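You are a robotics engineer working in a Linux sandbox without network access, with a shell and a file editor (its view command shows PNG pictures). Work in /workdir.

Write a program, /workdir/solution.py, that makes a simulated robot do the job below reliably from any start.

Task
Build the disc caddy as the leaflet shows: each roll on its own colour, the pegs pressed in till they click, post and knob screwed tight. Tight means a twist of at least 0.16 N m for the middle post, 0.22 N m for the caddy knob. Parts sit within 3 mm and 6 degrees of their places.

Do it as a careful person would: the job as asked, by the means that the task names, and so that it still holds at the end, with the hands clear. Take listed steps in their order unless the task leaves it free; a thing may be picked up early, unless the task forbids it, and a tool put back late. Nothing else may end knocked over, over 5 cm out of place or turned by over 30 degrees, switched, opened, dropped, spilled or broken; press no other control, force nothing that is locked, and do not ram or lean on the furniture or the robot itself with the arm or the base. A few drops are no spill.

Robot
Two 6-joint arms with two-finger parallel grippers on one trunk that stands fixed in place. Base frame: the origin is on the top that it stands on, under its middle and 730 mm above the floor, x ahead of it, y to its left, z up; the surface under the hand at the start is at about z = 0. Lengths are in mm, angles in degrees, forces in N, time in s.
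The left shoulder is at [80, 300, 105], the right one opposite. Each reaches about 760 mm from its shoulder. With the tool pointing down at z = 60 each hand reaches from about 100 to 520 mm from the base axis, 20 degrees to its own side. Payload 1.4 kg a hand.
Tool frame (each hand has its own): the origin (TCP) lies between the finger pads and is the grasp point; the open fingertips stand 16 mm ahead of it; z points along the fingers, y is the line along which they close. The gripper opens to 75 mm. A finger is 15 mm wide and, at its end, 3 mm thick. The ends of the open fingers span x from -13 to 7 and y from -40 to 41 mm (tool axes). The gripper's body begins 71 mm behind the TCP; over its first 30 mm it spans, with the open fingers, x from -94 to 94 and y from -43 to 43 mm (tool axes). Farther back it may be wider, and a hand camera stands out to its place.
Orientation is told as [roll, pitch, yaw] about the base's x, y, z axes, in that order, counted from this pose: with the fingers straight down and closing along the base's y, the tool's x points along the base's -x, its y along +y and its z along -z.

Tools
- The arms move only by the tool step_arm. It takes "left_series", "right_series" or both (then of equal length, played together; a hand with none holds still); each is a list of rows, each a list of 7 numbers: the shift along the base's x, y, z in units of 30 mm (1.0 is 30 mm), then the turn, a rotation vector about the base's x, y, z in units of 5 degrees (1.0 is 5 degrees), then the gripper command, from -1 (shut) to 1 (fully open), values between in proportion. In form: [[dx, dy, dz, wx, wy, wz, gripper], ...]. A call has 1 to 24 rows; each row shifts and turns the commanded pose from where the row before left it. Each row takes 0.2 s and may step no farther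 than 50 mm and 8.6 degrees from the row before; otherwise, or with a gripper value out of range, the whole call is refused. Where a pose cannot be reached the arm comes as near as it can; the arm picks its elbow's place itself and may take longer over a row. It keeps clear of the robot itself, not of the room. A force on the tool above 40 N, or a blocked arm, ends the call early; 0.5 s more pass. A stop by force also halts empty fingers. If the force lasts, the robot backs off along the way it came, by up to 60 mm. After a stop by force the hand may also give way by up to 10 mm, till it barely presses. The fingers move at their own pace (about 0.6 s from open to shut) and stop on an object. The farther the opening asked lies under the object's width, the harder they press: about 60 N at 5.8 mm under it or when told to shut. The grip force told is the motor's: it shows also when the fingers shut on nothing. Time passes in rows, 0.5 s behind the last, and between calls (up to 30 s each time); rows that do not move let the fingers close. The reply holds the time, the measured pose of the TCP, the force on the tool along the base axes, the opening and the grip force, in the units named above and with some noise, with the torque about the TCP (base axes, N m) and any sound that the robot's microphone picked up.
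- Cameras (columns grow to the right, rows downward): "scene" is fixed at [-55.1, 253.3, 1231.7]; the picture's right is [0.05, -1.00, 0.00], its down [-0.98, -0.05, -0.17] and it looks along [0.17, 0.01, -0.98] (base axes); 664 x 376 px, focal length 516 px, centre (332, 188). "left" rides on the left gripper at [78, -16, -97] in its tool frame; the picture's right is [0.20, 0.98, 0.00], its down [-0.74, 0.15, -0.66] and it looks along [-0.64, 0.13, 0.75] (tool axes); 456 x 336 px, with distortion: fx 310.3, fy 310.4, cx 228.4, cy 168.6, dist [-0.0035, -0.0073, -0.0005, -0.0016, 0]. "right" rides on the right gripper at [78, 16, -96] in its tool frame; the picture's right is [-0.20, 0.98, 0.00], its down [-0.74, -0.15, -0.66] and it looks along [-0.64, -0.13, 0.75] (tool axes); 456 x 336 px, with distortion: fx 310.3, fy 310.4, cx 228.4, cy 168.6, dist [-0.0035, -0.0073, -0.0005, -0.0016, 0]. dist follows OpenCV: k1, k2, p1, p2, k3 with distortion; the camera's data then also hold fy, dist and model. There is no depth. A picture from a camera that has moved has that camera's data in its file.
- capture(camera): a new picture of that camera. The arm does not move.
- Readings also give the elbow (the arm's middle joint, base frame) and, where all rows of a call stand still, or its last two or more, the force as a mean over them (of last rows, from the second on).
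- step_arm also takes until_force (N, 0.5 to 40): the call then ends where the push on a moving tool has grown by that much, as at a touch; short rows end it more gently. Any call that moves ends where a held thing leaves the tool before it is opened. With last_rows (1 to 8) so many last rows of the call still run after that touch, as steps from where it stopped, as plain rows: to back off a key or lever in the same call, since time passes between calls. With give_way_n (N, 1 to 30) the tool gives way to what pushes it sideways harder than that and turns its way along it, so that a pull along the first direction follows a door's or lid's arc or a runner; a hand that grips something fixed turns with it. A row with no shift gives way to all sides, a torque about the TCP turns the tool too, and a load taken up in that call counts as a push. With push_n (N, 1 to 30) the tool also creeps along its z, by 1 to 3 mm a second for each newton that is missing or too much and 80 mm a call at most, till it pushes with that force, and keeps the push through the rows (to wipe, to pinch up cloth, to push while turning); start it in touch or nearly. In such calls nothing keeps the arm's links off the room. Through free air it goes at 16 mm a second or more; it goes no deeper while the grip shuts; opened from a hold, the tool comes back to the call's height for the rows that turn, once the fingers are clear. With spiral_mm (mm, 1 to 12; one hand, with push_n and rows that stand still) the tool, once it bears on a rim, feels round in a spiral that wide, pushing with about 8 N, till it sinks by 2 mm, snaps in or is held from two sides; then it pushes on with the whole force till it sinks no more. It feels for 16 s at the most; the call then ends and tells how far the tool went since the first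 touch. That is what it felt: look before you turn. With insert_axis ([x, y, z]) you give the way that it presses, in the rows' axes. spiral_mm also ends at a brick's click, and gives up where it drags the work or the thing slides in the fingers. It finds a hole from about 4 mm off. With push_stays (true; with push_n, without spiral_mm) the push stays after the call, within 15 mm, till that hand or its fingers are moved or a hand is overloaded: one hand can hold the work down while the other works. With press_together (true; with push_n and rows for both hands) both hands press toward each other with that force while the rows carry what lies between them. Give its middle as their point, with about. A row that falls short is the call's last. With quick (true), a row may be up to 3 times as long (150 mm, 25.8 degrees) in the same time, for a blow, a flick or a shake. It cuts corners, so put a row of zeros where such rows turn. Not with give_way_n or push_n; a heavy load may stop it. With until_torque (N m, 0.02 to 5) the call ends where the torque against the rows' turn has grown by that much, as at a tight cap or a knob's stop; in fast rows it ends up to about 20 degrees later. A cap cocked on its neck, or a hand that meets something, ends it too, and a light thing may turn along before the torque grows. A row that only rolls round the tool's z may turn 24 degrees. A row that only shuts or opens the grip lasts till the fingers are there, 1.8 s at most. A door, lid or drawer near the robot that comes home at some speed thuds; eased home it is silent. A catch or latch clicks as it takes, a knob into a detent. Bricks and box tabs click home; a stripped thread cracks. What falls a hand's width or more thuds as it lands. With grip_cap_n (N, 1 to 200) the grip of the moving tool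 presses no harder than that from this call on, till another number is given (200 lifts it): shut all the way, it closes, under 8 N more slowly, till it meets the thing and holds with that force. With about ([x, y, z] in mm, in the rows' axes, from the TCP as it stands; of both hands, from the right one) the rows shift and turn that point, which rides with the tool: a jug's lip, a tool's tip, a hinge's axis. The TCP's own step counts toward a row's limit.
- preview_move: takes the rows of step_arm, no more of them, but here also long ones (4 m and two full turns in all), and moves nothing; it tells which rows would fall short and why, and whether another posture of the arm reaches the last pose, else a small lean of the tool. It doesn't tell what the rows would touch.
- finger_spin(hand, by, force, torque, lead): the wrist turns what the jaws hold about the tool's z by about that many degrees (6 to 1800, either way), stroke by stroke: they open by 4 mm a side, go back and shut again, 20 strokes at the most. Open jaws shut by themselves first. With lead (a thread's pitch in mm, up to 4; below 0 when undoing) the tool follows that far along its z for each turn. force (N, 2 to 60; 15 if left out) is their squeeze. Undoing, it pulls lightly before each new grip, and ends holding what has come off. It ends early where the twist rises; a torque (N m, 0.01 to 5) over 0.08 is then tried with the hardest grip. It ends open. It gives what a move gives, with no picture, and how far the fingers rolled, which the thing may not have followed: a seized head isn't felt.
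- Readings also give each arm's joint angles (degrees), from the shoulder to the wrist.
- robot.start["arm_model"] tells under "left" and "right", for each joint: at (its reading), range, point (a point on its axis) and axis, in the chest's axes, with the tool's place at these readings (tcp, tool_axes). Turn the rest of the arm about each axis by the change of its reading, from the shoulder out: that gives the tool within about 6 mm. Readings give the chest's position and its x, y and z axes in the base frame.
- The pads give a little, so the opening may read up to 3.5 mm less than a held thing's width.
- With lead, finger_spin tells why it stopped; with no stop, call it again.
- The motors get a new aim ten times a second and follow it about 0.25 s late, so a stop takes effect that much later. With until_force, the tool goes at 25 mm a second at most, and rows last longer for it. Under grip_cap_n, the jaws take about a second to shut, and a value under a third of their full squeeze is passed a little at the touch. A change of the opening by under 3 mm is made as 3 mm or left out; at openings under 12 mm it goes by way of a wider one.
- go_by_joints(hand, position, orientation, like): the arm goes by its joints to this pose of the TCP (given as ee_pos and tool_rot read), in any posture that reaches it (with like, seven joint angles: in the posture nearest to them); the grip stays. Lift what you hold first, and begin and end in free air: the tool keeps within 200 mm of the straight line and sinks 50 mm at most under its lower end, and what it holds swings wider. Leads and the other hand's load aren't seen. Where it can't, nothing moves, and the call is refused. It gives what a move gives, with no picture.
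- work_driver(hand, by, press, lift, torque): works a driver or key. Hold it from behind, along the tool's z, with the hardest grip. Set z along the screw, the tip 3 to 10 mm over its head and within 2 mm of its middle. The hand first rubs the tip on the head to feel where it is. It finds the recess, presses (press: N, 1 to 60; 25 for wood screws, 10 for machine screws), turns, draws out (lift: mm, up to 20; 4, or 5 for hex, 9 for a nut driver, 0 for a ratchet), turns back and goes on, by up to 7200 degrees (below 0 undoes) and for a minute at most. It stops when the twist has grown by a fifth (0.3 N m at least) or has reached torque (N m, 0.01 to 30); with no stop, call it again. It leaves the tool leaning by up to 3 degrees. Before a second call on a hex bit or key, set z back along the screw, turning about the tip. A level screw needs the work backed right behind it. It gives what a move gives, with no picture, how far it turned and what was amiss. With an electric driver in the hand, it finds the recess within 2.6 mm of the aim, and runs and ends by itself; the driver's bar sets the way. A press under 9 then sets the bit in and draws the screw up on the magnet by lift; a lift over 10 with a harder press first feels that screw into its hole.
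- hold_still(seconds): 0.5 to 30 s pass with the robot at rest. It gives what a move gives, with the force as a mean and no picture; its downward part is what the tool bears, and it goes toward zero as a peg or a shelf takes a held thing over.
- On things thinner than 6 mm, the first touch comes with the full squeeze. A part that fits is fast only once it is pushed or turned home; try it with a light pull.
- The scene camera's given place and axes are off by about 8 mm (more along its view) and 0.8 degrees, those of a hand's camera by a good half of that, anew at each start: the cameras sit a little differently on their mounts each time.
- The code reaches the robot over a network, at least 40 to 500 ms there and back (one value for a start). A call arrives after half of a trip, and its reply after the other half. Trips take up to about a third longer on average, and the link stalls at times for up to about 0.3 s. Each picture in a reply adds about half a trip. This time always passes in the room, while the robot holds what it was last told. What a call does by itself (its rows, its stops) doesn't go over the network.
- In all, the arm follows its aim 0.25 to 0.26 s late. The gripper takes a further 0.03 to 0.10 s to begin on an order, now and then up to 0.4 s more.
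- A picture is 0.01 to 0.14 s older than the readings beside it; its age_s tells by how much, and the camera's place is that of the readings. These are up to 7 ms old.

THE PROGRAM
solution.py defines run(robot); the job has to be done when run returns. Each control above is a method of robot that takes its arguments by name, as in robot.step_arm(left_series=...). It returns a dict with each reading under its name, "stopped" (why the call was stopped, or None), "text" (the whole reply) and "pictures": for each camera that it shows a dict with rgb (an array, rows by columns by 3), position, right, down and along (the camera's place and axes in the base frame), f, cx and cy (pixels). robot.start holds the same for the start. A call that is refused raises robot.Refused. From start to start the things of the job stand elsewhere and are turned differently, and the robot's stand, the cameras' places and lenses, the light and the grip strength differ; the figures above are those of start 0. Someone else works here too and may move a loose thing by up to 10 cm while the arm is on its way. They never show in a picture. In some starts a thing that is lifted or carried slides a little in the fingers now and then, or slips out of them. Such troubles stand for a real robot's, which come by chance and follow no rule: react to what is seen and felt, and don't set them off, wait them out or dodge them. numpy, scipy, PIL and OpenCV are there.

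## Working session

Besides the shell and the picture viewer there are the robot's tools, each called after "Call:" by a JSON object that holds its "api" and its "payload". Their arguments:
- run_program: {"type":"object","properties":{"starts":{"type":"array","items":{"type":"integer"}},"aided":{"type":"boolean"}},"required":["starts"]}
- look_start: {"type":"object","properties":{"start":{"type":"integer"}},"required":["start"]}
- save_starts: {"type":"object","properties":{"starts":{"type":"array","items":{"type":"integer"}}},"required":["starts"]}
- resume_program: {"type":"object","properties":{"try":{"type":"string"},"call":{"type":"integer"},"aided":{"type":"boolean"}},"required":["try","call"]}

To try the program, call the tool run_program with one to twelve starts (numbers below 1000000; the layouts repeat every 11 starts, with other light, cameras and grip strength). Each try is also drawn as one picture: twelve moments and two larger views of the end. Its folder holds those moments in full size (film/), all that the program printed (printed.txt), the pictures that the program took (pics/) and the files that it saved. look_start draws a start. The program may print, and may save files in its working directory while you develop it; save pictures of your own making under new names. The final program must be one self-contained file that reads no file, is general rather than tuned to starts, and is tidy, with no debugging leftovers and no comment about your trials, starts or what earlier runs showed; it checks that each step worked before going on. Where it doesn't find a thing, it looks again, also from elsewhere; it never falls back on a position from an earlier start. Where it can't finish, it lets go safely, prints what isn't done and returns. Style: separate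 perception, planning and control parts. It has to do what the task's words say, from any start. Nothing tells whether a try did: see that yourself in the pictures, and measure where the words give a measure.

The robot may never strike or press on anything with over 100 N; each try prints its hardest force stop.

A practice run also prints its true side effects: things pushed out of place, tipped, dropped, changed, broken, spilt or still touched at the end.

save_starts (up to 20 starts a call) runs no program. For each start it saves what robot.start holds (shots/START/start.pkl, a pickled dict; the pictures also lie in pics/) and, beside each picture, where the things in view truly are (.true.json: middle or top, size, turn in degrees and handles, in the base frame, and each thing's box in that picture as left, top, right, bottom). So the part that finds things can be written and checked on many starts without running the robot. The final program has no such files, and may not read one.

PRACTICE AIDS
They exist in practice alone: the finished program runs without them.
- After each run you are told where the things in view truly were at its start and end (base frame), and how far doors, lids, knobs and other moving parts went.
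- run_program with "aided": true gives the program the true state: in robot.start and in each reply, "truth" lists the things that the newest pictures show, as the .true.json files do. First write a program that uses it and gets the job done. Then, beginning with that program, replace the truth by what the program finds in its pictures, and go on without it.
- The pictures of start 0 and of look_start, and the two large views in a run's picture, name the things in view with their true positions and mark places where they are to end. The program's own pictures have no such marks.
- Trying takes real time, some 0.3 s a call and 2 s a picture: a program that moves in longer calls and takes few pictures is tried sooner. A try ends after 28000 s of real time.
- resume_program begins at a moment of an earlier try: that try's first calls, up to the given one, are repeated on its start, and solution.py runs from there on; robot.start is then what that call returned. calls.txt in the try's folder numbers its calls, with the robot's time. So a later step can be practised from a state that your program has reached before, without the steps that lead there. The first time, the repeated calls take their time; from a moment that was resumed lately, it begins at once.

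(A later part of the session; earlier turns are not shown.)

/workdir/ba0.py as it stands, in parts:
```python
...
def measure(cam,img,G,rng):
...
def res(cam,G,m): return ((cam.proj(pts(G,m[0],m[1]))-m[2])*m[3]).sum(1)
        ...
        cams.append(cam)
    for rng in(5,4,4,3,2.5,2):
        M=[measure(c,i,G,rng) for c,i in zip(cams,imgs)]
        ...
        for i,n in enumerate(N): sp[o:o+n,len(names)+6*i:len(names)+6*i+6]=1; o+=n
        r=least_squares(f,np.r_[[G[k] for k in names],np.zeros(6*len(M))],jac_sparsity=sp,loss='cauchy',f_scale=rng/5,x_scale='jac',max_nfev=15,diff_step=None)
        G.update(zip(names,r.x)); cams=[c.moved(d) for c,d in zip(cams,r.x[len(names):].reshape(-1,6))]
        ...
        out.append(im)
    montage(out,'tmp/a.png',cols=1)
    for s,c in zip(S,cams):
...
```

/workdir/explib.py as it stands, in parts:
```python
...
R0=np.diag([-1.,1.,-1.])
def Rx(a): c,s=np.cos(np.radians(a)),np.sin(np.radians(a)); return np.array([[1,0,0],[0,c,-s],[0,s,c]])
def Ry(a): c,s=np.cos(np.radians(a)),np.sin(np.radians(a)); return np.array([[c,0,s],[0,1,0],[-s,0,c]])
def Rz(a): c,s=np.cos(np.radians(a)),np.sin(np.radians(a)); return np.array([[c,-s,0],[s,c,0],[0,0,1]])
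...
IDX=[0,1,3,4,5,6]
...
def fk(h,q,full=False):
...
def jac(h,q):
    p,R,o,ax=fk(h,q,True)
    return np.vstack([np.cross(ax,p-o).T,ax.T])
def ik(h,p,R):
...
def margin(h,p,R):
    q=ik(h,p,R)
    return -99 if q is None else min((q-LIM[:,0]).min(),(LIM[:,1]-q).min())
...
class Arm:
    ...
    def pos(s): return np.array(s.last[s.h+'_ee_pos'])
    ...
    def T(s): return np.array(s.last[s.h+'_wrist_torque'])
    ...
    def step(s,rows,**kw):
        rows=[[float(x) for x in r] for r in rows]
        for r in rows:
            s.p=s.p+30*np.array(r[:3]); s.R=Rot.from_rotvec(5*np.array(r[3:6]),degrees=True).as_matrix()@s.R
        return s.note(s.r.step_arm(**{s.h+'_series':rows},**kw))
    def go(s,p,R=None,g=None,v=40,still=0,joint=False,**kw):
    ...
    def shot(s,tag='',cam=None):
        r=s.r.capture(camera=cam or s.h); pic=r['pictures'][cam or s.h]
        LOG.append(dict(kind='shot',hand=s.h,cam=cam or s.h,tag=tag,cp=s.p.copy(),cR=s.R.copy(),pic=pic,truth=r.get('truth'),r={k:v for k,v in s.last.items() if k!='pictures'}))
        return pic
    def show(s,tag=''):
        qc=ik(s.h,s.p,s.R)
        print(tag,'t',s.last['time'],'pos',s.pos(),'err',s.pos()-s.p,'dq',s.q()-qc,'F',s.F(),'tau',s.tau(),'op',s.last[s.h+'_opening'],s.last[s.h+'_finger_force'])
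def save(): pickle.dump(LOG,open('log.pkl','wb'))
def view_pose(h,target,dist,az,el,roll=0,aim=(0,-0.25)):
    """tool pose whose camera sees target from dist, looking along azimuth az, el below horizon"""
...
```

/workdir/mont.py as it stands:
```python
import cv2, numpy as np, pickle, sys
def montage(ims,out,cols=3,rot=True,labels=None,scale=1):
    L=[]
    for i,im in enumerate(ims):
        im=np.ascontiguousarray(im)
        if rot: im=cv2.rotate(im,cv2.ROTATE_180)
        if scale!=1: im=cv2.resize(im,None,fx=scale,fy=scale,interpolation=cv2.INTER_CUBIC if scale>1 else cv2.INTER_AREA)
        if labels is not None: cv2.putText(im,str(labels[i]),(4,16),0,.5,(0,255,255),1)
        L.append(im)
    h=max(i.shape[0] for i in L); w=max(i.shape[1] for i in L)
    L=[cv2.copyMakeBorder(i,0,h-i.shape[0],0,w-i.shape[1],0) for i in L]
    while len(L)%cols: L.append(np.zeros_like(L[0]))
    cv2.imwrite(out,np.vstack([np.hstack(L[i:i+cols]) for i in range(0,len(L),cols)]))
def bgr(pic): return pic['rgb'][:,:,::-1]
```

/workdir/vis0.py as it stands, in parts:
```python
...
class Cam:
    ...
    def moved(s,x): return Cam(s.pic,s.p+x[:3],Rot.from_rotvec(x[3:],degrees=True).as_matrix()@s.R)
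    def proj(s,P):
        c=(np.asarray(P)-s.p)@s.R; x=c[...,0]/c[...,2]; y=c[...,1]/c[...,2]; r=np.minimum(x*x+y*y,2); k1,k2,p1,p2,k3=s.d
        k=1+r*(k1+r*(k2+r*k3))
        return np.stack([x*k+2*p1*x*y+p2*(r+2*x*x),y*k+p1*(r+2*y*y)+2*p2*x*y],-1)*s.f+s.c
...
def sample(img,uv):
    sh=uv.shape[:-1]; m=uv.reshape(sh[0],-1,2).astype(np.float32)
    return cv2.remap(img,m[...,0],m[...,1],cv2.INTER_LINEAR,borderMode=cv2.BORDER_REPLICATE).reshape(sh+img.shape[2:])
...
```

View /workdir/tmp/a.png

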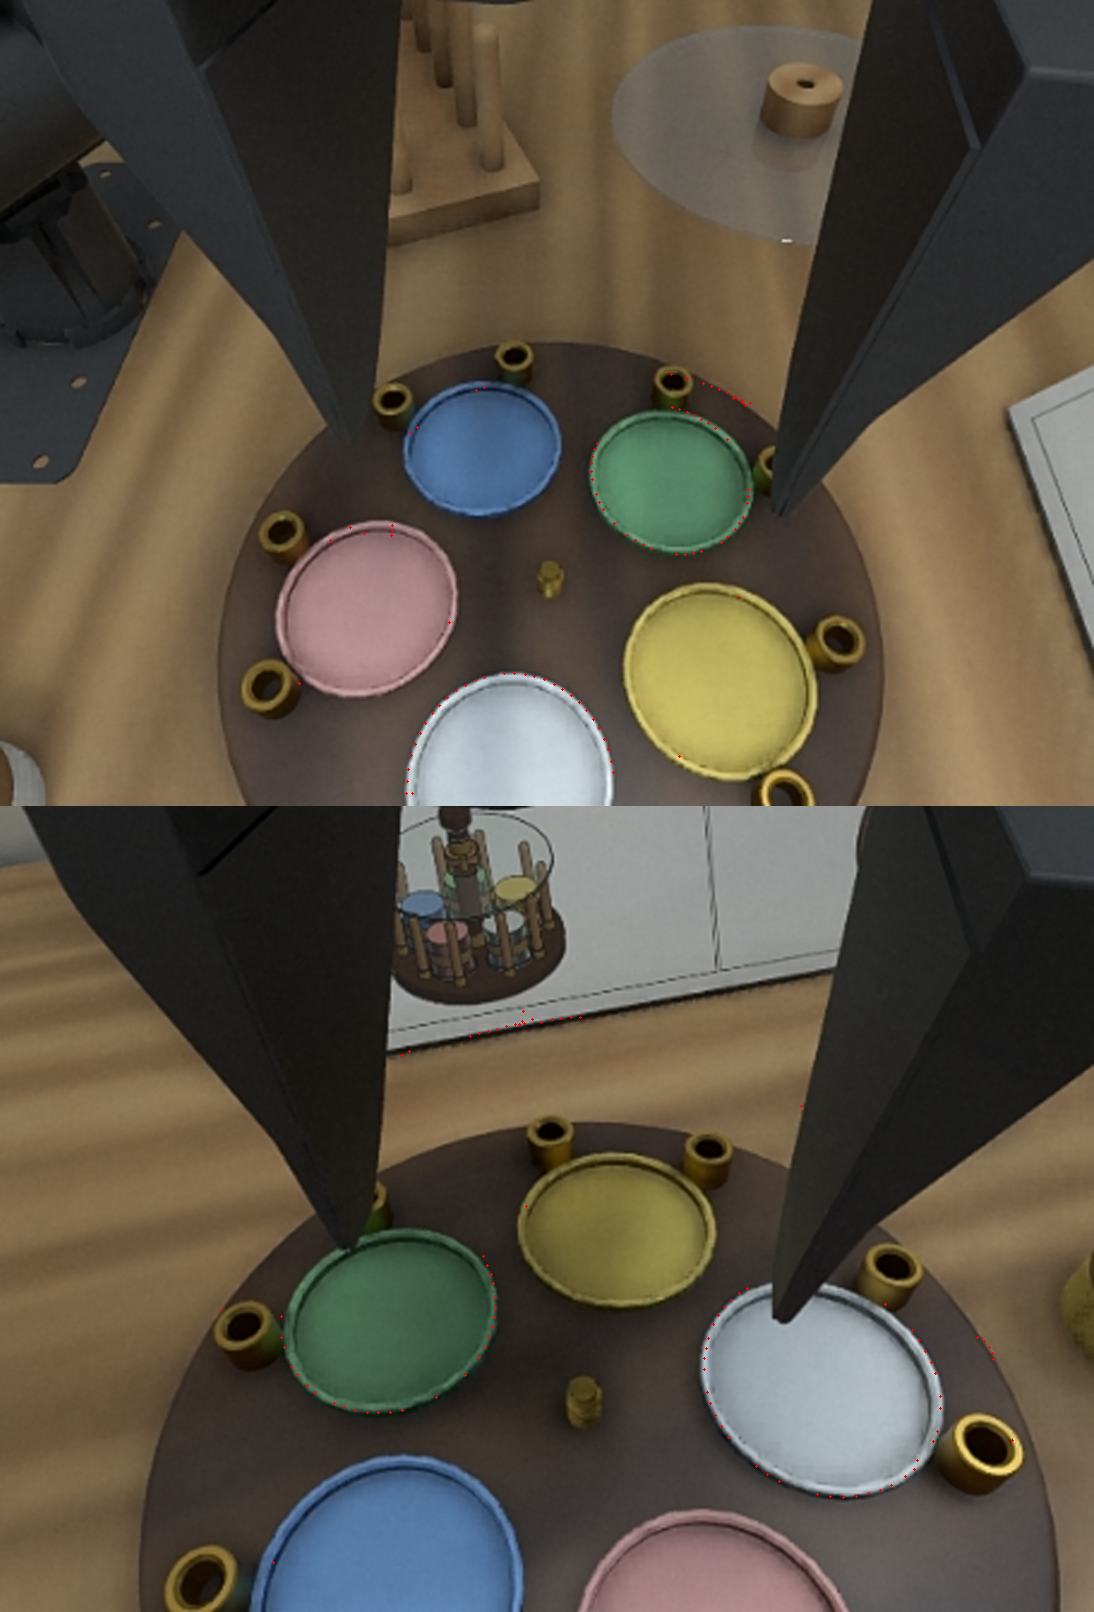

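```bash
cd /workdir; python3 - <<'EOF'
from vis0 import *
from mont import *
L=pickle.load(open('runs/004_start8/log.pkl','rb'))
S=[l for l in L if l['kind']=='shot' and l['tag']=='base']
out=[]
for i in (0,3,5,19,23,38):
    c=Cam(S[i]['pic']); g=np.mgrid[-140:140:.66,-140:140:.66]
    P=np.stack([283-g[0],153-g[1],22+0*g[0]],-1)
    im=sample(bgr(S[i]['pic']).copy(),c.proj(P))
    n=im.shape[0]//2
    cv2.circle(im,(n,n),int(106/.66),(0,0,255),1); cv2.circle(im,(n,n),int(60/.66),(0,0,255),1); cv2.circle(im,(n,n),2,(0,0,255),1)
    out.append(im)
montage(out,'tmp/a.png',rot=False)
EOF
```

```text
(no output)
```

View /workdir/tmp/a.png

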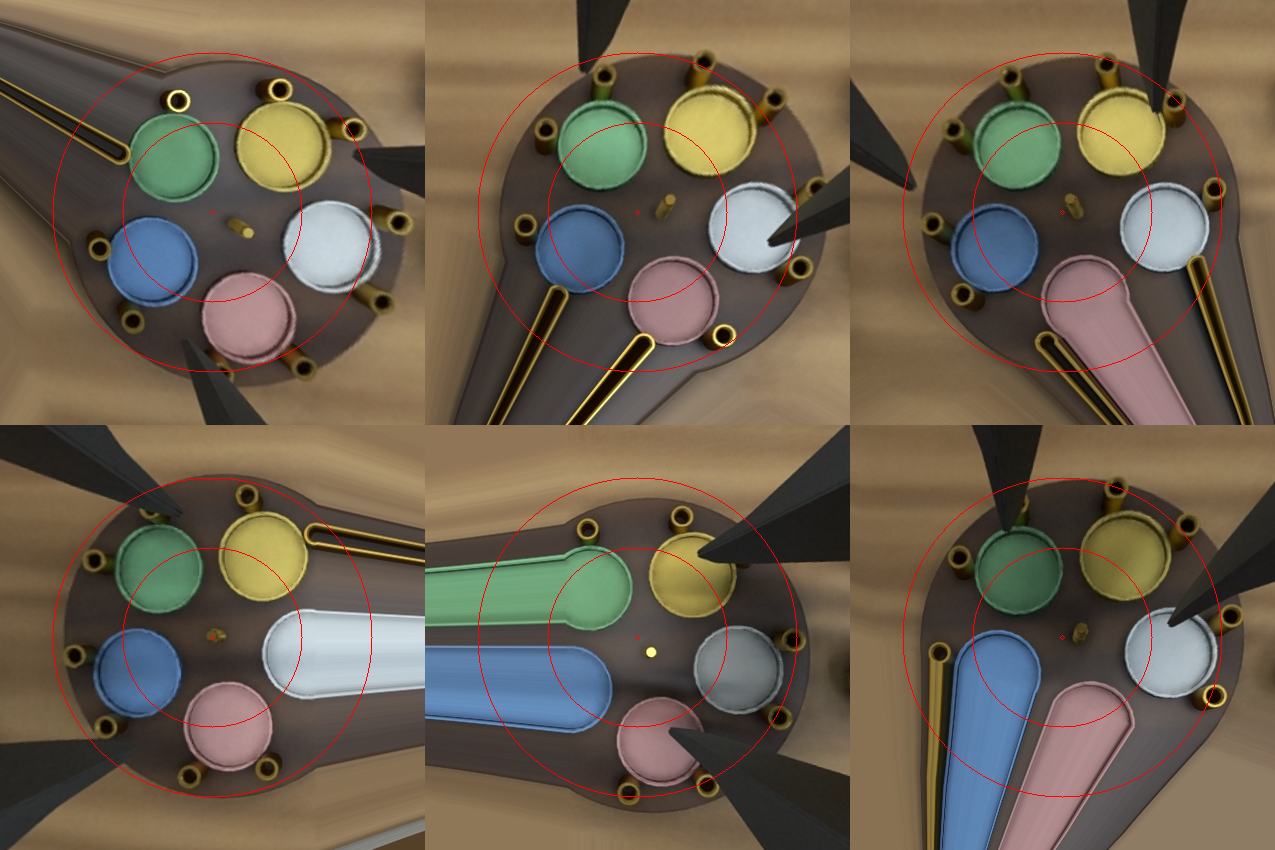

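```bash
cd /workdir; sed -i 's/yaw=7\./yaw=43./; s/da=13\./da=16./; s/rs=91\./rs=93./; s/rso=7\./rso=7.5/' ba0.py; sed -i 's/for rng in(5,4,4,3,2.5,2)/for rng in(5,4,4,3,3,2.5,2,2,2)/; s/max_nfev=15/max_nfev=25,tr_options=dict(atol=1e-10,btol=1e-10,maxiter=1000)/; s/scale=1$/&/' ba0.py; sed -i "s/montage(out,'tmp\/a.png',cols=1)/montage(out,'tmp\/a.png',cols=1,scale=.8)/" ba0.py; time python3 ba0.py | tail -46
```

```text
{'yaw': 43.0, 'rp': 59.64, 'ro': 29.05, 'zr': 21.73, 'zb': 20.0, 'rs': 90.83, 'da': 15.92, 'zs': 29.03, 'rh': 4.4, 'rso': 7.3, 'R': 106.0, 'ron': 28.84, 'rst': 3.0, 'zst': 36.0} 0.2646975031741114
{'yaw': 43.0, 'rp': 59.79, 'ro': 29.14, 'zr': 21.26, 'zb': 20.0, 'rs': 91.06, 'da': 15.93, 'zs': 28.57, 'rh': 4.34, 'rso': 7.37, 'R': 106.0, 'ron': 29.01, 'rst': 3.0, 'zst': 36.0} 0.22576288060882627
[4.86 4.64 3.77] [ 2.9  -0.44  0.55] [25.3, -2.2, 0.0, 101.1, 81.7, 82.3, -106.1]
[1.71 7.55 3.89] [ 2.82 -0.24  0.9 ] [26.9, -7.3, 0.0, 105.7, 78.2, 82.7, -74.7]
[-1.36  7.97  2.36] [ 2.49 -0.26  1.08] [30.8, -10.7, 0.0, 108.4, 75.5, 85.6, -40.8]
[-3.8   6.27 -0.18] [ 2.13 -0.4   1.13] [36.1, -10.8, 0.0, 109.0, 74.2, 90.7, -5.7]
[-4.71  3.   -3.24] [ 1.91 -0.68  1.13] [39.7, -7.9, 0.0, 106.3, 75.4, 94.9, 27.8]
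[-4.25  1.05 -5.1 ] [ 1.56 -0.95  0.93] [41.4, -3.0, 0.0, 101.7, 78.6, 97.3, 59.6]
[-4.31 -2.03 -6.25] [ 1.51 -1.26  0.48] [41.0, 2.1, 0.0, 97.0, 82.2, 97.6, 89.1]
[-0.97 -3.55 -7.29] [ 2.06 -0.16  0.61] [20.7, -5.3, 0.0, 116.9, 66.3, 83.8, 98.9]
[-2.91 -3.23 -6.94] [ 2.28 -0.22  0.55] [20.4, 1.9, 0.0, 109.9, 69.0, 83.1, 68.9]
[-3.02 -1.01 -5.8 ] [ 2.3  -0.43  0.73] [23.7, 8.8, 0.0, 102.4, 72.6, 83.9, 42.8]
[-3.13  1.01 -3.34] [ 2.32 -0.74  0.66] [28.5, 13.5, 0.0, 96.7, 75.9, 86.2, 17.4]
[-2.45  3.66 -1.59] [ 2.17 -1.13  0.65] [34.0, 14.8, 0.0, 95.2, 76.9, 89.1, -7.2]
[0.14 3.95 1.21] [ 2.3  -1.25  0.63] [39.5, 13.5, 0.0, 97.0, 76.5, 92.0, -31.5]
[1.91 4.71 2.86] [ 2.07 -1.58  0.66] [44.2, 8.2, 0.0, 103.4, 73.6, 94.8, -56.8]
[3.59 4.52 3.78] [ 2.11 -1.62  0.78] [46.7, 0.8, 0.0, 111.1, 70.3, 96.6, -84.4]
[4.54 1.8  2.81] [ 1.98 -1.53  0.63] [46.2, -7.3, 0.0, 118.8, 67.0, 96.8, -115.2]
[3.93 3.24 5.35] [ 2.16 -1.48  0.44] [42.6, -1.3, 0.0, 100.3, 82.4, 96.8, -89.4]
[-5.6  -1.99 -5.5 ] [ 2.52 -0.77  0.47] [27.2, 6.8, 0.0, 91.9, 84.9, 84.4, 45.2]
[-4.5  -3.7  -6.22] [ 2.37 -0.41  0.48] [25.0, 1.6, 0.0, 97.5, 81.7, 83.2, 73.0]
[-1.63 -4.69 -6.34] [ 2.2  -0.32  0.67] [24.6, -4.2, 0.0, 103.0, 78.4, 83.4, 102.9]
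[ 0.14 -4.61 -6.79] [2.02 0.96 0.59] [6.2, -8.0, 0.0, 124.5, 60.7, 68.4, 85.2]
[-0.63 -3.33 -5.7 ] [2.31 0.59 0.42] [8.6, 8.5, 0.0, 108.5, 71.1, 69.1, 56.3]
[-1.92 -2.21 -4.41] [2.69 0.18 0.1 ] [15.5, 21.6, 0.0, 92.0, 82.0, 74.2, 32.3]
[1.58 1.86 3.36] [ 1.89 -2.31  0.15] [51.3, 21.4, 0.0, 91.8, 83.6, 103.1, -47.7]
[2.61 1.2  4.56] [ 1.51 -2.57  0.38] [58.1, 9.6, 0.0, 107.5, 74.2, 108.9, -70.8]
[3.08 1.81 4.78] [ 1.33 -2.39  0.71] [60.5, -6.9, 0.0, 123.8, 64.0, 111.6, -100.3]
[4.19 4.01 2.5 ] [ 2.91 -0.87  0.52] [33.1, -2.8, 0.0, 113.0, 69.3, 82.2, -98.8]
[0.4  6.41 1.81] [ 2.66 -0.39  1.05] [34.5, -3.9, 0.0, 114.1, 63.8, 84.7, -51.9]
[-2.5   4.88 -1.01] [ 2.22 -0.22  1.13] [35.2, -3.7, 0.0, 113.8, 62.1, 90.4, -6.8]
[-3.64  1.73 -4.72] [ 1.69 -0.43  0.85] [35.1, -1.4, 0.0, 111.6, 64.2, 95.8, 37.7]
[-3.18 -1.42 -6.85] [ 1.49 -0.91  0.47] [34.1, 1.0, 0.0, 109.0, 70.2, 97.8, 81.9]
[-2.92  1.71 -6.04] [ 0.68 -1.62  0.76] [58.4, -4.9, 0.0, 108.4, 75.8, 112.7, 77.0]
[-4.11  4.55 -4.96] [ 1.08 -1.02  0.96] [55.2, -21.5, 0.0, 121.3, 66.7, 109.3, 41.5]
[-4.09  7.62 -2.05] [ 1.7  -0.05  1.37] [39.2, -32.4, 0.0, 127.8, 61.9, 93.6, -3.2]
[-2.5   9.37  0.29] [2.35 0.77 1.26] [18.8, -28.6, 0.0, 125.9, 64.7, 75.2, -50.3]
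[1.16 8.49 1.67] [2.98 0.9  0.61] [8.9, -13.1, 0.0, 115.1, 74.3, 67.5, -91.9]
[-3.44  4.02 -2.11] [ 2.08 -0.84  0.73] [32.7, 8.6, 0.0, 100.9, 70.4, 89.8, 2.4]
[-3.58  3.79 -2.09] [ 2.09 -0.84  0.69] [32.7, 8.6, 0.0, 100.9, 70.4, 89.8, 2.4]
[-3.71  3.99 -1.95] [ 2.06 -0.82  0.63] [32.7, 8.8, 0.0, 100.9, 70.4, 89.8, 2.4]
[-3.09  3.36 -2.13] [ 2.12 -0.66  0.67] [32.7, 9.1, 0.0, 100.6, 70.4, 89.8, 2.4]
[-3.99  3.03 -2.45] [ 2.12 -0.86  0.59] [32.5, 9.2, 0.0, 100.4, 70.4, 89.8, 2.4]
[-3.22  3.12 -2.12] [ 2.14 -0.59  0.57] [32.5, 9.2, 0.0, 100.4, 70.4, 89.8, 2.4]
[-3.91  2.78 -2.47] [ 2.13 -0.82  0.59] [32.5, 9.3, 0.0, 100.2, 70.4, 89.8, 2.4]
[-3.97  2.58 -2.31] [ 2.12 -0.89  0.55] [32.5, 9.6, 0.0, 99.9, 70.4, 89.8, 2.4]
real	0m46.910s
user	1m9.484s
sys	0m0.281s
```

View /workdir/tmp/a.png

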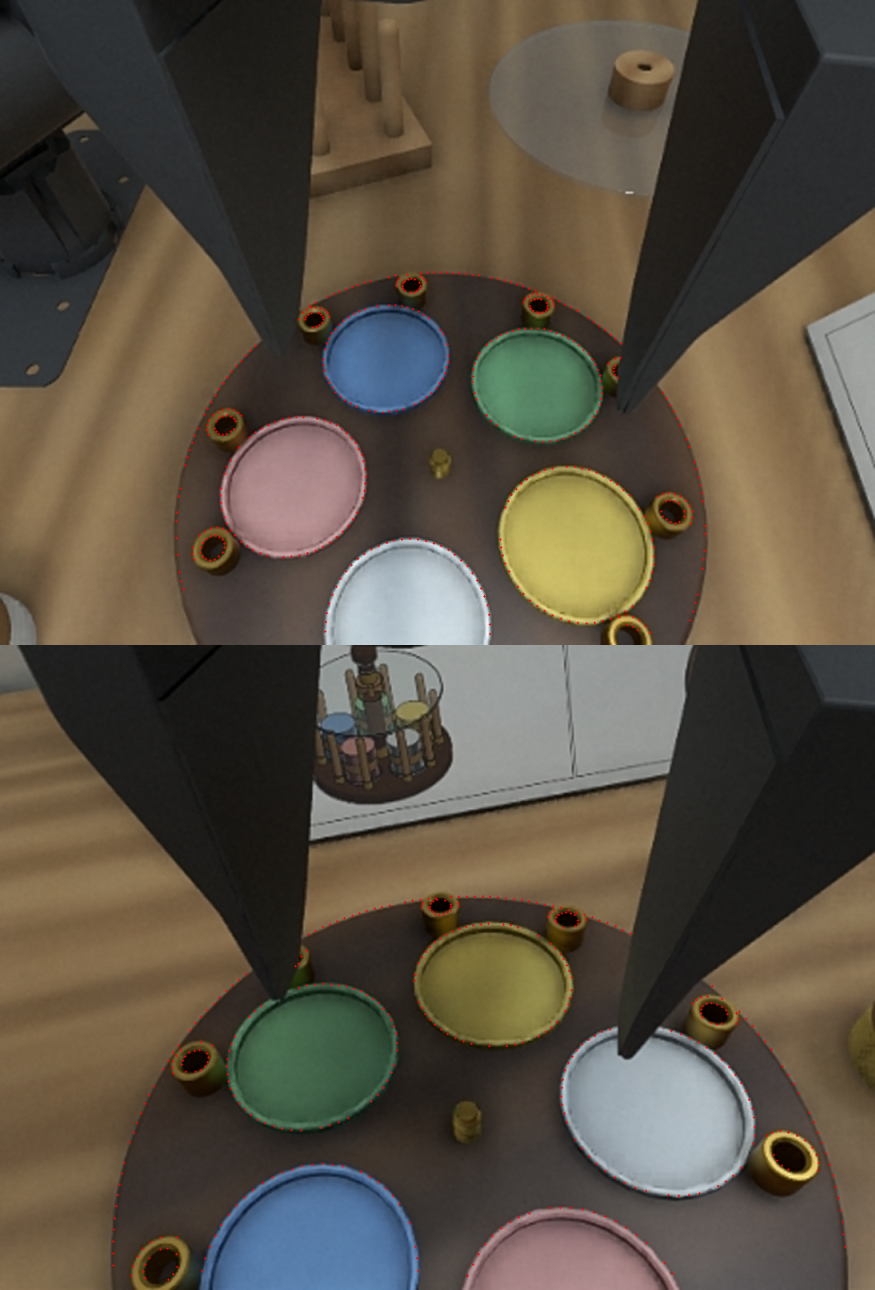

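```bash
cd /workdir; cat > ba1.py <<'EOF'
from ba0 import *
G,C=pickle.load(open('tmp/ba0.pkl','rb')); cams=[Cam(s['pic'],p,R) for s,(p,R) in zip(S,C)]
imgs=[s['pic']['rgb'].astype(np.float32) for s in S]
names=['rp','ro','zr','rs','da','zs','rh','rso','ron']; n=len(names)
for it in range(8):
    M=[measure(c,i,G,2.5) for c,i in zip(cams,imgs)]
    for k in range(2):
        H=np.zeros((n+6*len(M),)*2); b=np.zeros(len(H)); allr=[]
        for i,(c,m) in enumerate(zip(cams,M)):
            r=res(c,G,m); allr.append(r)
            J=np.array([(res(c,dict(G,**{k:G[k]+.01}),m)-r)/.01 for k in names]+[(res(c.moved(e*.01),G,m)-r)/.01 for e in np.eye(6)]).T
            w=1/(1+(r/.4)**2); ix=np.r_[:n,n+6*i:n+6*i+6]
            H[np.ix_(ix,ix)]+=J.T@(J*w[:,None]); b[ix]-=J.T@(w*r)
        x=np.linalg.solve(H,b)
        for k,d in zip(names,x): G[k]+=d
        cams=[c.moved(d) for c,d in zip(cams,x[n:].reshape(-1,6))]
print({k:round(float(v),2) for k,v in G.items()},np.median(abs(np.concatenate(allr))))
pickle.dump((G,[(c.p,c.R) for c in cams]),open('tmp/ba1.pkl','wb'))
EOF
python3 ba1.py
cat > em0.py <<'EOF'
from explib import *
from vis0 import *
from scipy.optimize import least_squares
L=pickle.load(open('runs/004_start8/log.pkl','rb'))
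S=[l for l in L if l['kind']=='shot' and l['tag']=='base']
G,C=pickle.load(open('tmp/ba1.pkl','rb'))
Q=np.array([np.array(s['r']['left_joint angles'])[IDX] for s in S])
QC=np.array([ik('left',s['cp'],s['cR']) for s in S])
p,R=fk('left',Q[0]); c=Cam(S[0]['pic']); cp=R.T@(c.p-p); cR=R.T@c.R
def grav(q):
    p,R,o,ax=fk('left',q,True)
    ms=[(1.4,(o[1]+o[2])/2,2),(1.0,(o[2]+o[3])/2,3),(.4,o[3],3),(.4,o[4],4),(.9,p+R@[-30,0,-95],6)]
    t=np.zeros(6)
    for m,c,n in ms: t[:n]+=np.einsum('ij,ij->i',ax[:n],np.cross(c-o[:n],[0,0,-9.81*m]))/1000
    return t
TG=np.array([grav(q) for q in Q])
print(TG[[0,3,6,20,25,33]])
def fit(opts,show=False):
    sizes=dict(off=6,cam=6,base=4,tilt=2,sag=6,back=6,gain=6,tool=0,f=0,sgn=6,link=9)
    def un(x):
        d={k:np.zeros(n) for k,n in sizes.items()}; o=0
        for k in opts: d[k]=x[o:o+sizes[k]]; o+=sizes[k]
        return d
    def f(x):
        d=un(x); out=[]
        for q,qc,tg,(P,RR) in zip(Q,QC,TG,C):
            p,R=fk('left',q+d['off']+d['sag']*tg-d['back']*np.tanh((qc-q)/.1)+d['gain']*(q-Q.mean(0))/100+d['sgn']*np.tanh(tg/.05))
            pc=p+R@(cp+d['cam'][:3]); Rc=R@Rot.from_rotvec(d['cam'][3:],degrees=True).as_matrix()@cR
            Rb=Rot.from_rotvec([*d['tilt'],d['base'][3]],degrees=True).as_matrix(); B=np.array([283,153,20])
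            P2=Rb@(P-B)+B+d['base'][:3]; R2=Rb@RR
            # error of the base's middle as seen from the camera, and the turn
            Bw=B+d['base'][:3]
            out.append(np.r_[Rc.T@(Bw-pc)-R2.T@(Bw-P2),Rot.from_matrix(R2@Rc.T).as_rotvec(degrees=True)*2])
        return np.r_[np.array(out).ravel(),x*.02]
    n=sum(sizes[k] for k in opts); r=least_squares(f,np.zeros(n)); e=r.fun[:-n].reshape(-1,6)/[1,1,1,2,2,2]
    print(opts,'rms',np.sqrt((e**2).mean(0))); print('    ',{k:un(r.x)[k] for k in opts})
    if show: print(np.c_[e,QC-Q])
fit(['off','cam','base'])
fit(['off','cam','base','sag'])
fit(['off','cam','base','sag','back'])
fit(['off','cam','base','sag','sgn'])
fit(['off','cam','base','sag','gain'])
fit(['off','cam','base','sag','tilt'])
fit(['off','cam','base','sag','back','gain','sgn','tilt'])
EOF
python3 em0.py
```

```text
{'yaw': 43.0, 'rp': 59.82, 'ro': 29.18, 'zr': 20.99, 'zb': 20.0, 'rs': 91.1, 'da': 15.93, 'zs': 28.32, 'rh': 4.37, 'rso': 7.41, 'R': 106.0, 'ron': 29.08, 'rst': 3.0, 'zst': 36.0} 0.1961639473610508
[[ 0.    5.1   5.44  0.02 -0.03  0.  ]
 [ 0.    3.85  5.5   0.09 -0.02  0.  ]
 [ 0.    5.71  5.39 -0.04  0.04  0.  ]
 [ 0.    4.15  5.37  0.06  0.35 -0.01]
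 [ 0.    4.24  5.3  -0.   -0.35 -0.01]
 [ 0.    1.16  5.88  0.49 -0.04  0.01]]
['off', 'cam', 'base'] rms [0.7  0.66 0.81 0.14 0.18 0.16]
     {'off': array([ 0.48,  0.04, -1.31,  1.84,  2.35,  0.82]), 'cam': array([ 5.22, -0.6 , -6.29,  0.09,  0.3 , -0.99]), 'base': array([-1.61,  1.  , 13.23,  0.59])}
['off', 'cam', 'base', 'sag'] rms [0.49 0.51 0.64 0.11 0.1  0.15]
     {'off': array([ 0.49, -0.26,  2.24,  1.21,  2.35,  0.83]), 'cam': array([ 5.15, -0.58, -4.79,  0.08,  0.38, -1.  ]), 'base': array([-2.21,  1.42,  8.67,  0.6 ]), 'sag': array([ 0.  ,  0.02, -0.51,  1.4 ,  0.23, -5.03])}
['off', 'cam', 'base', 'sag', 'back'] rms [0.43 0.42 0.57 0.09 0.09 0.1 ]
     {'off': array([ 0.52, -0.2 ,  1.07,  1.2 ,  2.37,  0.83]), 'cam': array([ 5.19, -0.59, -3.93,  0.09,  0.4 , -1.01]), 'base': array([-1.81,  1.19,  7.69,  0.58]), 'sag': array([-0.  ,  0.03, -0.31,  1.3 ,  0.47,  0.13]), 'back': array([ 0.11, -0.03, -0.04,  0.03, -0.  ,  0.04])}
['off', 'cam', 'base', 'sag', 'sgn'] rms [0.48 0.49 0.6  0.11 0.1  0.15]
     {'off': array([ 0.48, -0.16,  1.11,  1.21,  2.34,  0.82]), 'cam': array([ 5.18, -0.58, -4.84,  0.07,  0.39, -1.  ]), 'base': array([-2.31,  1.51,  8.71,  0.59]), 'sag': array([-0.  ,  0.03, -0.5 ,  1.1 ,  0.11, -0.3 ]), 'sgn': array([ 0.  , -0.16,  1.1 ,  0.09,  0.04, -0.3 ])}
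['off', 'cam', 'base', 'sag', 'gain'] rms [0.42 0.47 0.35 0.1  0.13 0.14]
     {'off': array([ 0.51,  3.42, -4.11,  0.72,  2.33,  0.81]), 'cam': array([ 5.48, -0.58,  0.61,  0.07,  0.43, -1.03]), 'base': array([ 1.16, -0.77,  1.12,  0.58]), 'sag': array([ 0.  , -0.49,  0.59,  0.78,  0.42, -6.64]), 'gain': array([-0.26,  8.54,  2.03,  2.09, -0.55, -0.02])}
['off', 'cam', 'base', 'sag', 'tilt'] rms [0.47 0.51 0.61 0.1  0.1  0.16]
     {'off': array([ 0.42, -0.74,  2.42,  1.2 ,  2.28,  0.85]), 'cam': array([ 5.03, -0.56, -5.44,  0.1 ,  0.33, -1.05]), 'base': array([-1.26,  0.75, 12.07,  0.73]), 'sag': array([ 0.  ,  0.  , -0.55,  1.31, -0.56, -3.05]), 'tilt': array([-0.48, -0.47])}
['off', 'cam', 'base', 'sag', 'back', 'gain', 'sgn', 'tilt'] rms [0.36 0.34 0.3  0.08 0.1  0.1 ]
     {'off': array([ 0.49,  2.02, -2.9 ,  0.85,  2.27,  0.86]), 'cam': array([ 5.58, -0.61,  3.41,  0.09,  0.49, -1.1 ]), 'base': array([-0.1 ,  0.01, -5.19,  0.71]), 'sag': array([-0.  , -0.44,  0.88,  0.79,  1.34, -0.29]), 'back': array([ 0.1 ,  0.02, -0.  ,  0.03, -0.01,  0.04]), 'gain': array([-0.13,  8.58,  2.02,  1.93, -1.22,  0.02]), 'sgn': array([ 0.  ,  2.03, -2.9 ,  0.01,  0.01,  0.1 ]), 'tilt': array([0.42, 0.83])}
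```

```bash
cd /workdir; cat > em1.py <<'EOF'
from explib import *
from vis0 import *
from scipy.optimize import least_squares
L=pickle.load(open('runs/004_start8/log.pkl','rb'))
S=[l for l in L if l['kind']=='shot' and l['tag']=='base']
G,C=pickle.load(open('tmp/ba1.pkl','rb'))
Q=np.array([np.array(s['r']['left_joint angles'])[IDX] for s in S])
QC=np.array([ik('left',s['cp'],s['cR']) for s in S])
PR=[(Cam(s['pic']).p,Cam(s['pic']).R) for s in S]
p,R=fk('left',Q[0]); c=Cam(S[0]['pic']); cp=R.T@(c.p-p); cR=R.T@c.R
# precise joint angles from the camera pose
Q2=np.array([ik('left',p-R@cR.T@cp,R@cR.T) for p,R in PR]); print('q from cam',(Q2-Q).std(0),(Q2-Q).mean(0))
def grav(q):
    p,R,o,ax=fk('left',q,True)
    ms=[(1.4,(o[1]+o[2])/2,2),(1.0,(o[2]+o[3])/2,3),(.4,o[3],3),(.4,o[4],4),(.9,p+R@[-30,0,-95],6)]
    t=np.zeros(6)
    for m,c,n in ms: t[:n]+=np.einsum('ij,ij->i',ax[:n],np.cross(c-o[:n],[0,0,-9.81*m]))/1000
    return t
TG=np.array([grav(q) for q in Q])
def rv(v): return Rot.from_rotvec(v,degrees=True).as_matrix()
def fit(opts,show=False):
    sizes=dict(off=6,cam=6,base=4,tilt=2,sag=6,back=6,gain=6,scale=1,link=4,axis=8,ecc=12,lat=3)
    def un(x):
        d={k:np.zeros(n) for k,n in sizes.items()}; o=0
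        for k in opts: d[k]=x[o:o+sizes[k]]; o+=sizes[k]
        return d
    def fk2(q,d):
        l=d['link']; a=d['axis']; t=d['lat']
        p=np.array([60.,300,105.]); R=Rz(-q[0]); p=p+R@[20+l[0],t[0],0]
        R=R@Rx(a[0])@Ry(q[1]); p=p+R@[0,0,264+l[1]]
        R=R@Rx(a[1])@Rz(a[2])@Ry(q[2]-90); p=p+R@[245+l[2],0,60]
        R=R@Rx(a[3])@Rz(a[4])@Ry(q[3]-90); p=p+R@[0,0,-74+l[3]]
        R=R@Rz(a[5])@Rx(q[4]-90)@Ry(a[6]); p=p+R@[t[1],t[2],0]
        R=R@Rz(q[5]); return p+R@[-44.05,0,-166.3],R@R0
    def f(x):
        d=un(x); out=[]
        for q,qc,tg,(P,RR) in zip(Q2,QC,TG,C):
            p,R=fk2(q+d['off']+d['sag']*tg-d['back']*np.tanh((qc-q)/.1)+d['gain']*(q-Q.mean(0))/100+d['ecc'][:6]*np.sin(np.radians(q))+d['ecc'][6:]*np.cos(np.radians(q)),d)
            pc=p+R@(cp+d['cam'][:3]); Rc=R@rv(d['cam'][3:])@cR
            Rb=rv([*d['tilt'],d['base'][3]]); B=np.array([283,153,20])
            P2=Rb@(P-B)*(1+d['scale']/100)+B+d['base'][:3]; R2=Rb@RR
            Bw=B+d['base'][:3]
            out.append(np.r_[Rc.T@(Bw-pc)-R2.T@(Bw-P2),Rot.from_matrix(R2@Rc.T).as_rotvec(degrees=True)*2])
        return np.r_[np.array(out).ravel(),x*.05]
    n=sum(sizes[k] for k in opts); r=least_squares(f,np.zeros(n)); e=r.fun[:-n].reshape(-1,6)/[1,1,1,2,2,2]
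    print(opts,'rms',np.sqrt((e**2).mean(0))); print('    ',*[f'{k} {un(r.x)[k]}' for k in opts])
    if show: print(np.c_[e,QC-Q2])
b=['off','cam','base','sag']
for o in (['scale'],['scale','back'],['scale','back','link'],['scale','back','axis'],['scale','back','lat'],['scale','back','gain'],['scale','back','link','axis','lat','tilt']): fit(b+o)
EOF
python3 em1.py
```

```text
q from cam [0.13 0.13 0.14 0.07 0.06 0.13] [ 0.28  0.07 -0.19  0.09  0.1   0.3 ]
['off', 'cam', 'base', 'sag', 'scale'] rms [0.42 0.42 0.31 0.11 0.1  0.14]
     off [ 0.32 -0.43  0.62  0.84  2.27  0.7 ] cam [ 1.85 -0.    1.35  0.13  0.42 -1.2 ] base [-2.15  1.28  6.22  0.85] sag [-0.    0.03 -0.12  0.98  0.4  -4.75] scale [-2.53]
['off', 'cam', 'base', 'sag', 'scale', 'back'] rms [0.37 0.34 0.25 0.11 0.09 0.12]
     off [ 0.27 -0.45 -0.15  0.9   2.28  0.67] cam [ 1.8   0.02  1.67  0.13  0.43 -1.21] base [-1.89  1.1   6.02  0.83] sag [-0.    0.04  0.01  0.92  0.59 -2.22] scale [-2.48] back [ 0.11  0.03  0.    0.04 -0.03  0.06]
['off', 'cam', 'base', 'sag', 'scale', 'back', 'link'] rms [0.33 0.32 0.25 0.1  0.09 0.12]
     off [ 0.27 -0.44 -1.89  0.81  2.29  0.65] cam [ 0.05  0.25 -2.57  0.14  0.45 -1.2 ] base [-7.18  4.6   4.75  0.81] sag [-0.    0.07  0.32  0.93  0.65 -1.96] scale [-3.76] back [ 0.1   0.04  0.01  0.04 -0.03  0.06] link [-4.24 -4.6  -2.88 -3.7 ]
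['off', 'cam', 'base', 'sag', 'scale', 'back', 'axis'] rms [0.37 0.3  0.25 0.09 0.09 0.12]
     off [-0.02 -0.48 -0.24  0.75  1.85  0.66] cam [ 1.78  0.05  1.97  0.15  0.43 -1.25] base [-1.88  0.98  5.83  0.97] sag [-0.    0.05  0.03  0.93  0.61  1.6 ] scale [-2.52] back [ 0.09  0.03  0.01  0.03 -0.04  0.05] axis [ 0.38  0.09 -0.17  0.05 -0.18  0.14  0.16  0.  ]
['off', 'cam', 'base', 'sag', 'scale', 'back', 'lat'] rms [0.37 0.33 0.26 0.1  0.09 0.12]
     off [ 0.16 -0.55 -0.21  0.9   2.32  0.59] cam [ 1.76  0.07  2.09  0.16  0.43 -1.24] base [-1.67  0.91  5.7   0.9 ] sag [-0.    0.05  0.03  0.93  0.56 -1.43] scale [-2.53] back [ 0.11  0.02  0.01  0.04 -0.03  0.05] lat [-0.33  0.71 -0.49]
['off', 'cam', 'base', 'sag', 'scale', 'back', 'gain'] rms [0.34 0.33 0.26 0.1  0.1  0.12]
     off [ 0.28  0.99 -1.56  0.84  2.28  0.69] cam [ 1.73  0.02  2.34  0.13  0.39 -1.21] base [-1.26  0.69  5.13  0.84] sag [ 0.   -0.19  0.25  0.76  0.13 -2.95] scale [-2.49] back [ 0.09  0.03  0.01  0.04 -0.04  0.05] gain [-0.36  3.16 -0.08  0.01 -0.82  0.02]
['off', 'cam', 'base', 'sag', 'scale', 'back', 'link', 'axis', 'lat', 'tilt'] rms [0.34 0.27 0.24 0.09 0.09 0.12]
     off [ 0.1  -0.5  -2.01  0.67  2.05  0.6 ] cam [ 0.1   0.29 -1.33  0.16  0.45 -1.25] base [-6.73  4.23  3.51  0.92] sag [-0.    0.07  0.38  0.93  0.82  2.32] scale [-3.81] back [ 0.09  0.04  0.01  0.04 -0.04  0.05] link [-3.92 -4.05 -2.89 -3.69] axis [ 0.42 -0.04 -0.19 -0.03 -0.09  0.19  0.11 -0.  ] lat [ 1.43  0.96 -0.59] tilt [0.1  0.08]
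```

```bash
cd /workdir; cat > fm0.py <<'EOF'
from explib import *
L=pickle.load(open('runs/004_start8/log.pkl','rb'))
M=[l for l in L if l['kind']=='move' and l['hand']=='left']
print(M[5]['r'].keys()); print([l for l in M[5]['r']['text'].split('\n') if not l.startswith('right')])
D=[];W=[];Js=[]
for l in M:
    r=l['r']; q=np.array(r['left_joint angles'])[IDX]; qc=ik('left',l['cp'],l['cR'])
    D.append(qc-q); W.append(np.r_[r['left_ft_force'],r['left_wrist_torque']]); Js.append(jac('left',q))
D=np.array(D);W=np.array(W);Js=np.array(Js); Js[:,:3]/=1000
print('dq big moves'); print(np.c_[D,W][2:26])
T=np.einsum('nij,ni->nj',Js,W)
for nm,Y in(('JtW',T),('JvtF',np.einsum('nij,ni->nj',Js[:,:3],W[:,:3])),('JwtT',np.einsum('nij,ni->nj',Js[:,3:],W[:,3:]))):
    A=np.linalg.lstsq(np.c_[D,np.ones(len(D))],Y,rcond=None)[0]; print(nm); print(A.T, (np.c_[D,np.ones(len(D))]@A-Y).std(0))
EOF
python3 fm0.py
```

```text
dict_keys(['stopped', 'text', 'time', 'left_ee_pos', 'left_tool_rot', 'left_ft_force', 'left_mean force', 'left_wrist_torque', 'left_opening', 'left_finger_force', 'left_joint angles', 'left_elbow', 'right_ee_pos', 'right_tool_rot', 'right_ft_force', 'right_mean force', 'right_wrist_torque', 'right_opening', 'right_finger_force', 'right_joint angles', 'right_elbow', "left joints allow a turn about the tool's z of", 'chest position', 'chest axes', 'truth'])
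['time: 12.2', 'left_ee_pos: [233.5, 181.5, 145.1]', 'left_tool_rot: [1.5, -7.5, -41.8]', 'left_ft_force: [1.2, -0.2, 0.4]', 'left_mean force: [1.88, -0.3, 1.12]', 'left_wrist_torque: [0.0, 0.04, -0.03]', 'left_opening: 74.9', 'left_finger_force: 0.0', 'left_joint angles: [36.1, -10.8, 0.0, 109.0, 74.2, 90.7, -5.7]', 'left_elbow: [36.0, 316.9, 364.1]', "left joints allow a turn about the tool's z of: [120.0, -130.0]", 'chest position: [-0.0, 0.1, 104.8]', 'chest axes: [[1.0, 0.0, 0.0], [0.0, 1.0, 0.0], [0.0, 0.0, 1.0]]']
dq big moves
[[-0.02 -0.32  0.22  0.16 -0.21 -0.17 -0.2  -0.6   1.1   0.04  0.02  0.04]
 [ 0.25 -0.31  0.27 -0.2   0.25  0.56  0.5  -0.5   1.8   0.01  0.04 -0.05]
 [ 0.39 -0.15  0.35 -0.37  0.59  0.71  1.5  -0.4   0.3  -0.02  0.04 -0.05]
 [-0.01 -0.17 -0.11 -0.    0.14  0.22  1.2  -0.2   0.4   0.    0.04 -0.03]
 [ 0.24 -0.05  0.02  0.13  0.18  0.36  1.7   0.8   0.6  -0.05  0.01 -0.08]
 [ 0.16  0.03  0.06  0.08  0.22  0.28 -0.5   1.3  -1.1  -0.03  0.   -0.05]
 [-0.13  0.28 -0.57  0.5   0.19  0.36 -1.2   0.8  -0.6  -0.02 -0.02 -0.03]
 [-0.55 -0.41  0.36 -0.29 -0.43 -0.12  1.9  -0.2   1.2   0.03  0.05 -0.01]
 [ 0.08  0.46 -0.49  0.4  -0.07 -0.   -2.9   0.4   0.1  -0.01 -0.01 -0.01]
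 [ 0.03  0.4  -0.5   0.5   0.41 -0.79 -1.1   1.5  -0.6  -0.04 -0.02  0.04]
 [ 0.15  0.1  -0.07  0.08  0.42 -0.45 -1.1   0.8  -0.8  -0.02 -0.03  0.03]
 [ 0.26  0.08 -0.16  0.22  0.38 -0.08 -1.3   1.8  -1.3  -0.04  0.03  0.05]
 [ 0.25 -0.67  0.61 -0.3   0.44 -0.12  2.4  -1.3  -0.3   0.    0.02  0.01]
 [ 0.08 -0.43  0.17  0.01  0.25 -0.22  0.7  -0.4   0.1   0.05  0.02  0.01]
 [ 0.08 -0.3   0.23 -0.09  0.16 -0.21  2.3  -3.    1.3   0.07  0.03  0.08]
 [-0.26 -0.33  0.13 -0.02  0.05 -0.48  0.   -0.7   0.6  -0.01  0.04  0.04]
 [-0.08  0.18 -0.2   0.16  0.1   0.5  -1.6   1.2  -1.4   0.02  0.02 -0.06]
 [-0.15  0.09 -0.13 -0.06 -0.18  0.24 -5.6   2.   -4.3   0.03 -0.02  0.  ]
 [-0.26 -0.48  0.45  0.31 -0.32  0.03  1.4  -1.7   0.8  -0.01 -0.06 -0.04]
 [-0.32 -0.3   0.17 -0.01 -0.24  0.12  1.1  -0.5   0.8  -0.02 -0.01 -0.02]
 [-0.11 -0.26  0.28 -0.17  0.17  0.24  1.3  -0.6  -0.6  -0.02  0.06 -0.01]
 [-0.14  0.2   0.19 -0.04 -0.34 -0.18  1.1  -0.9   0.5   0.04  0.02  0.  ]
 [ 0.23  0.28 -0.38  0.32  0.39 -0.49 -1.8   0.3  -1.4  -0.03 -0.02  0.04]
 [ 0.14  0.17 -0.04  0.1   0.22 -0.35 -2.4   1.3  -1.3  -0.01 -0.05  0.02]]
JtW
[[-0.04 -0.03 -0.08 -0.03 -0.27 -0.09  0.04]
 [-0.19  0.07 -0.33  0.01  0.19  0.02 -0.03]
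 [-0.63  0.93 -0.67  0.25  0.62  0.22 -0.08]
 [-0.42  0.76 -0.36  0.08  0.34  0.19 -0.02]
 [ 0.18  0.02  0.01  0.02  0.17 -0.01 -0.02]
 [-0.05 -0.01  0.02 -0.01 -0.11 -0.03  0.01]] [0.15 0.18 0.43 0.27 0.09 0.05]
JvtF
[[ 0.03 -0.04 -0.09 -0.05 -0.29 -0.17  0.05]
 [-0.19  0.1  -0.28  0.11  0.21  0.01 -0.04]
 [-0.64  0.96 -0.62  0.35  0.64  0.22 -0.1 ]
 [-0.42  0.79 -0.32  0.19  0.37  0.18 -0.04]
 [ 0.14  0.02  0.03  0.03  0.27 -0.01 -0.03]
 [-0.1  -0.01  0.02  0.01 -0.08  0.04  0.  ]] [0.16 0.19 0.44 0.28 0.09 0.04]
JwtT
[[-0.06  0.01  0.01  0.02  0.03  0.08 -0.01]
 [ 0.   -0.02 -0.04 -0.11 -0.02  0.01  0.01]
 [ 0.   -0.02 -0.04 -0.11 -0.02  0.01  0.01]
 [ 0.   -0.02 -0.04 -0.11 -0.02  0.01  0.01]
 [ 0.04 -0.   -0.01 -0.01 -0.09  0.    0.01]
 [ 0.05 -0.01 -0.01 -0.02 -0.02 -0.07  0.01]] [0.03 0.03 0.03 0.03 0.02 0.02]
```

```bash
cd /workdir; cat > e2.py <<'EOF'
def run(robot):
    a=Arm(robot,'left'); b=Arm(robot,'right')
    a.go([350,296,140],[0,-5,0]); 
    a.go([200,-20,130],[0,-5,-60],joint=True)
    a.go([230,-30,100],[0,0,-60],joint=True,still=2)
    for g in (1,.6,.2,-.2,-.6,-1,1):
        a.go(a.p,g=g,still=4); a.shot('fing')
    for t,views in [([316,-195,75],[(250,35,-70),(200,35,-70),(250,40,-40),(250,25,-60)]),([261,-208,20],[(230,40,-75),(200,50,-75)])]:
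        for dist,el,az in views:
            p,R=view_pose('left',t,dist,az,el,aim=(0,-.15))
            if margin('left',p,R)<2: print('skip',dist,el,az); continue
            print(p)
            a.go(p,R,joint=True,still=2); a.shot('post')
    a.go([230,-30,130],[0,0,-60],joint=True,still=2)
    a.go([283,153,110],[0,0,-30],joint=True,g=-1)
    # press on the blue/white pocket floor
    a.go([325,190,60],[0,0,-30],still=2); a.show('above'); a.shot('press')
    a.go([325,190,25],until_force=4); a.show('touch'); a.p=a.pos(); a.shot('press')
    for i in range(9):
        r=a.go(a.p-[0,0,2.5],still=3); a.show('press'); a.shot('press')
        if r['stopped']: break
    a.go(a.p+[0,0,50],still=2); a.show('up'); a.shot('press')
    a.go(a.p-[0,0,50],until_force=4); a.show('touch'); a.p=a.pos()
    for f in (10,20,30):
        a.step([[0]*6+[-1]]*8,push_n=f,push_stays=True); a.show(f'push{f}'); a.shot('push')
    a.go(a.p+[0,0,50],still=2); a.show('up')
    b.go([398,-296,135],[0,-10,0],joint=True)
    b.go([200,-330,135],[0,-5,40],joint=True)
    for g in (1,.6,.2,-.2,-.6,-1,1):
        b.go(b.p,g=g,still=4); b.shot('fing')
    save()
EOF
sed -i "s/'tau',s.tau(),/'T',s.T(),/; s/print(tag,'t',s.last\['time'\],'pos'/print(tag,'pos'/" explib.py; cat explib.py e2.py > solution.py
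```

```text
(no output)
```

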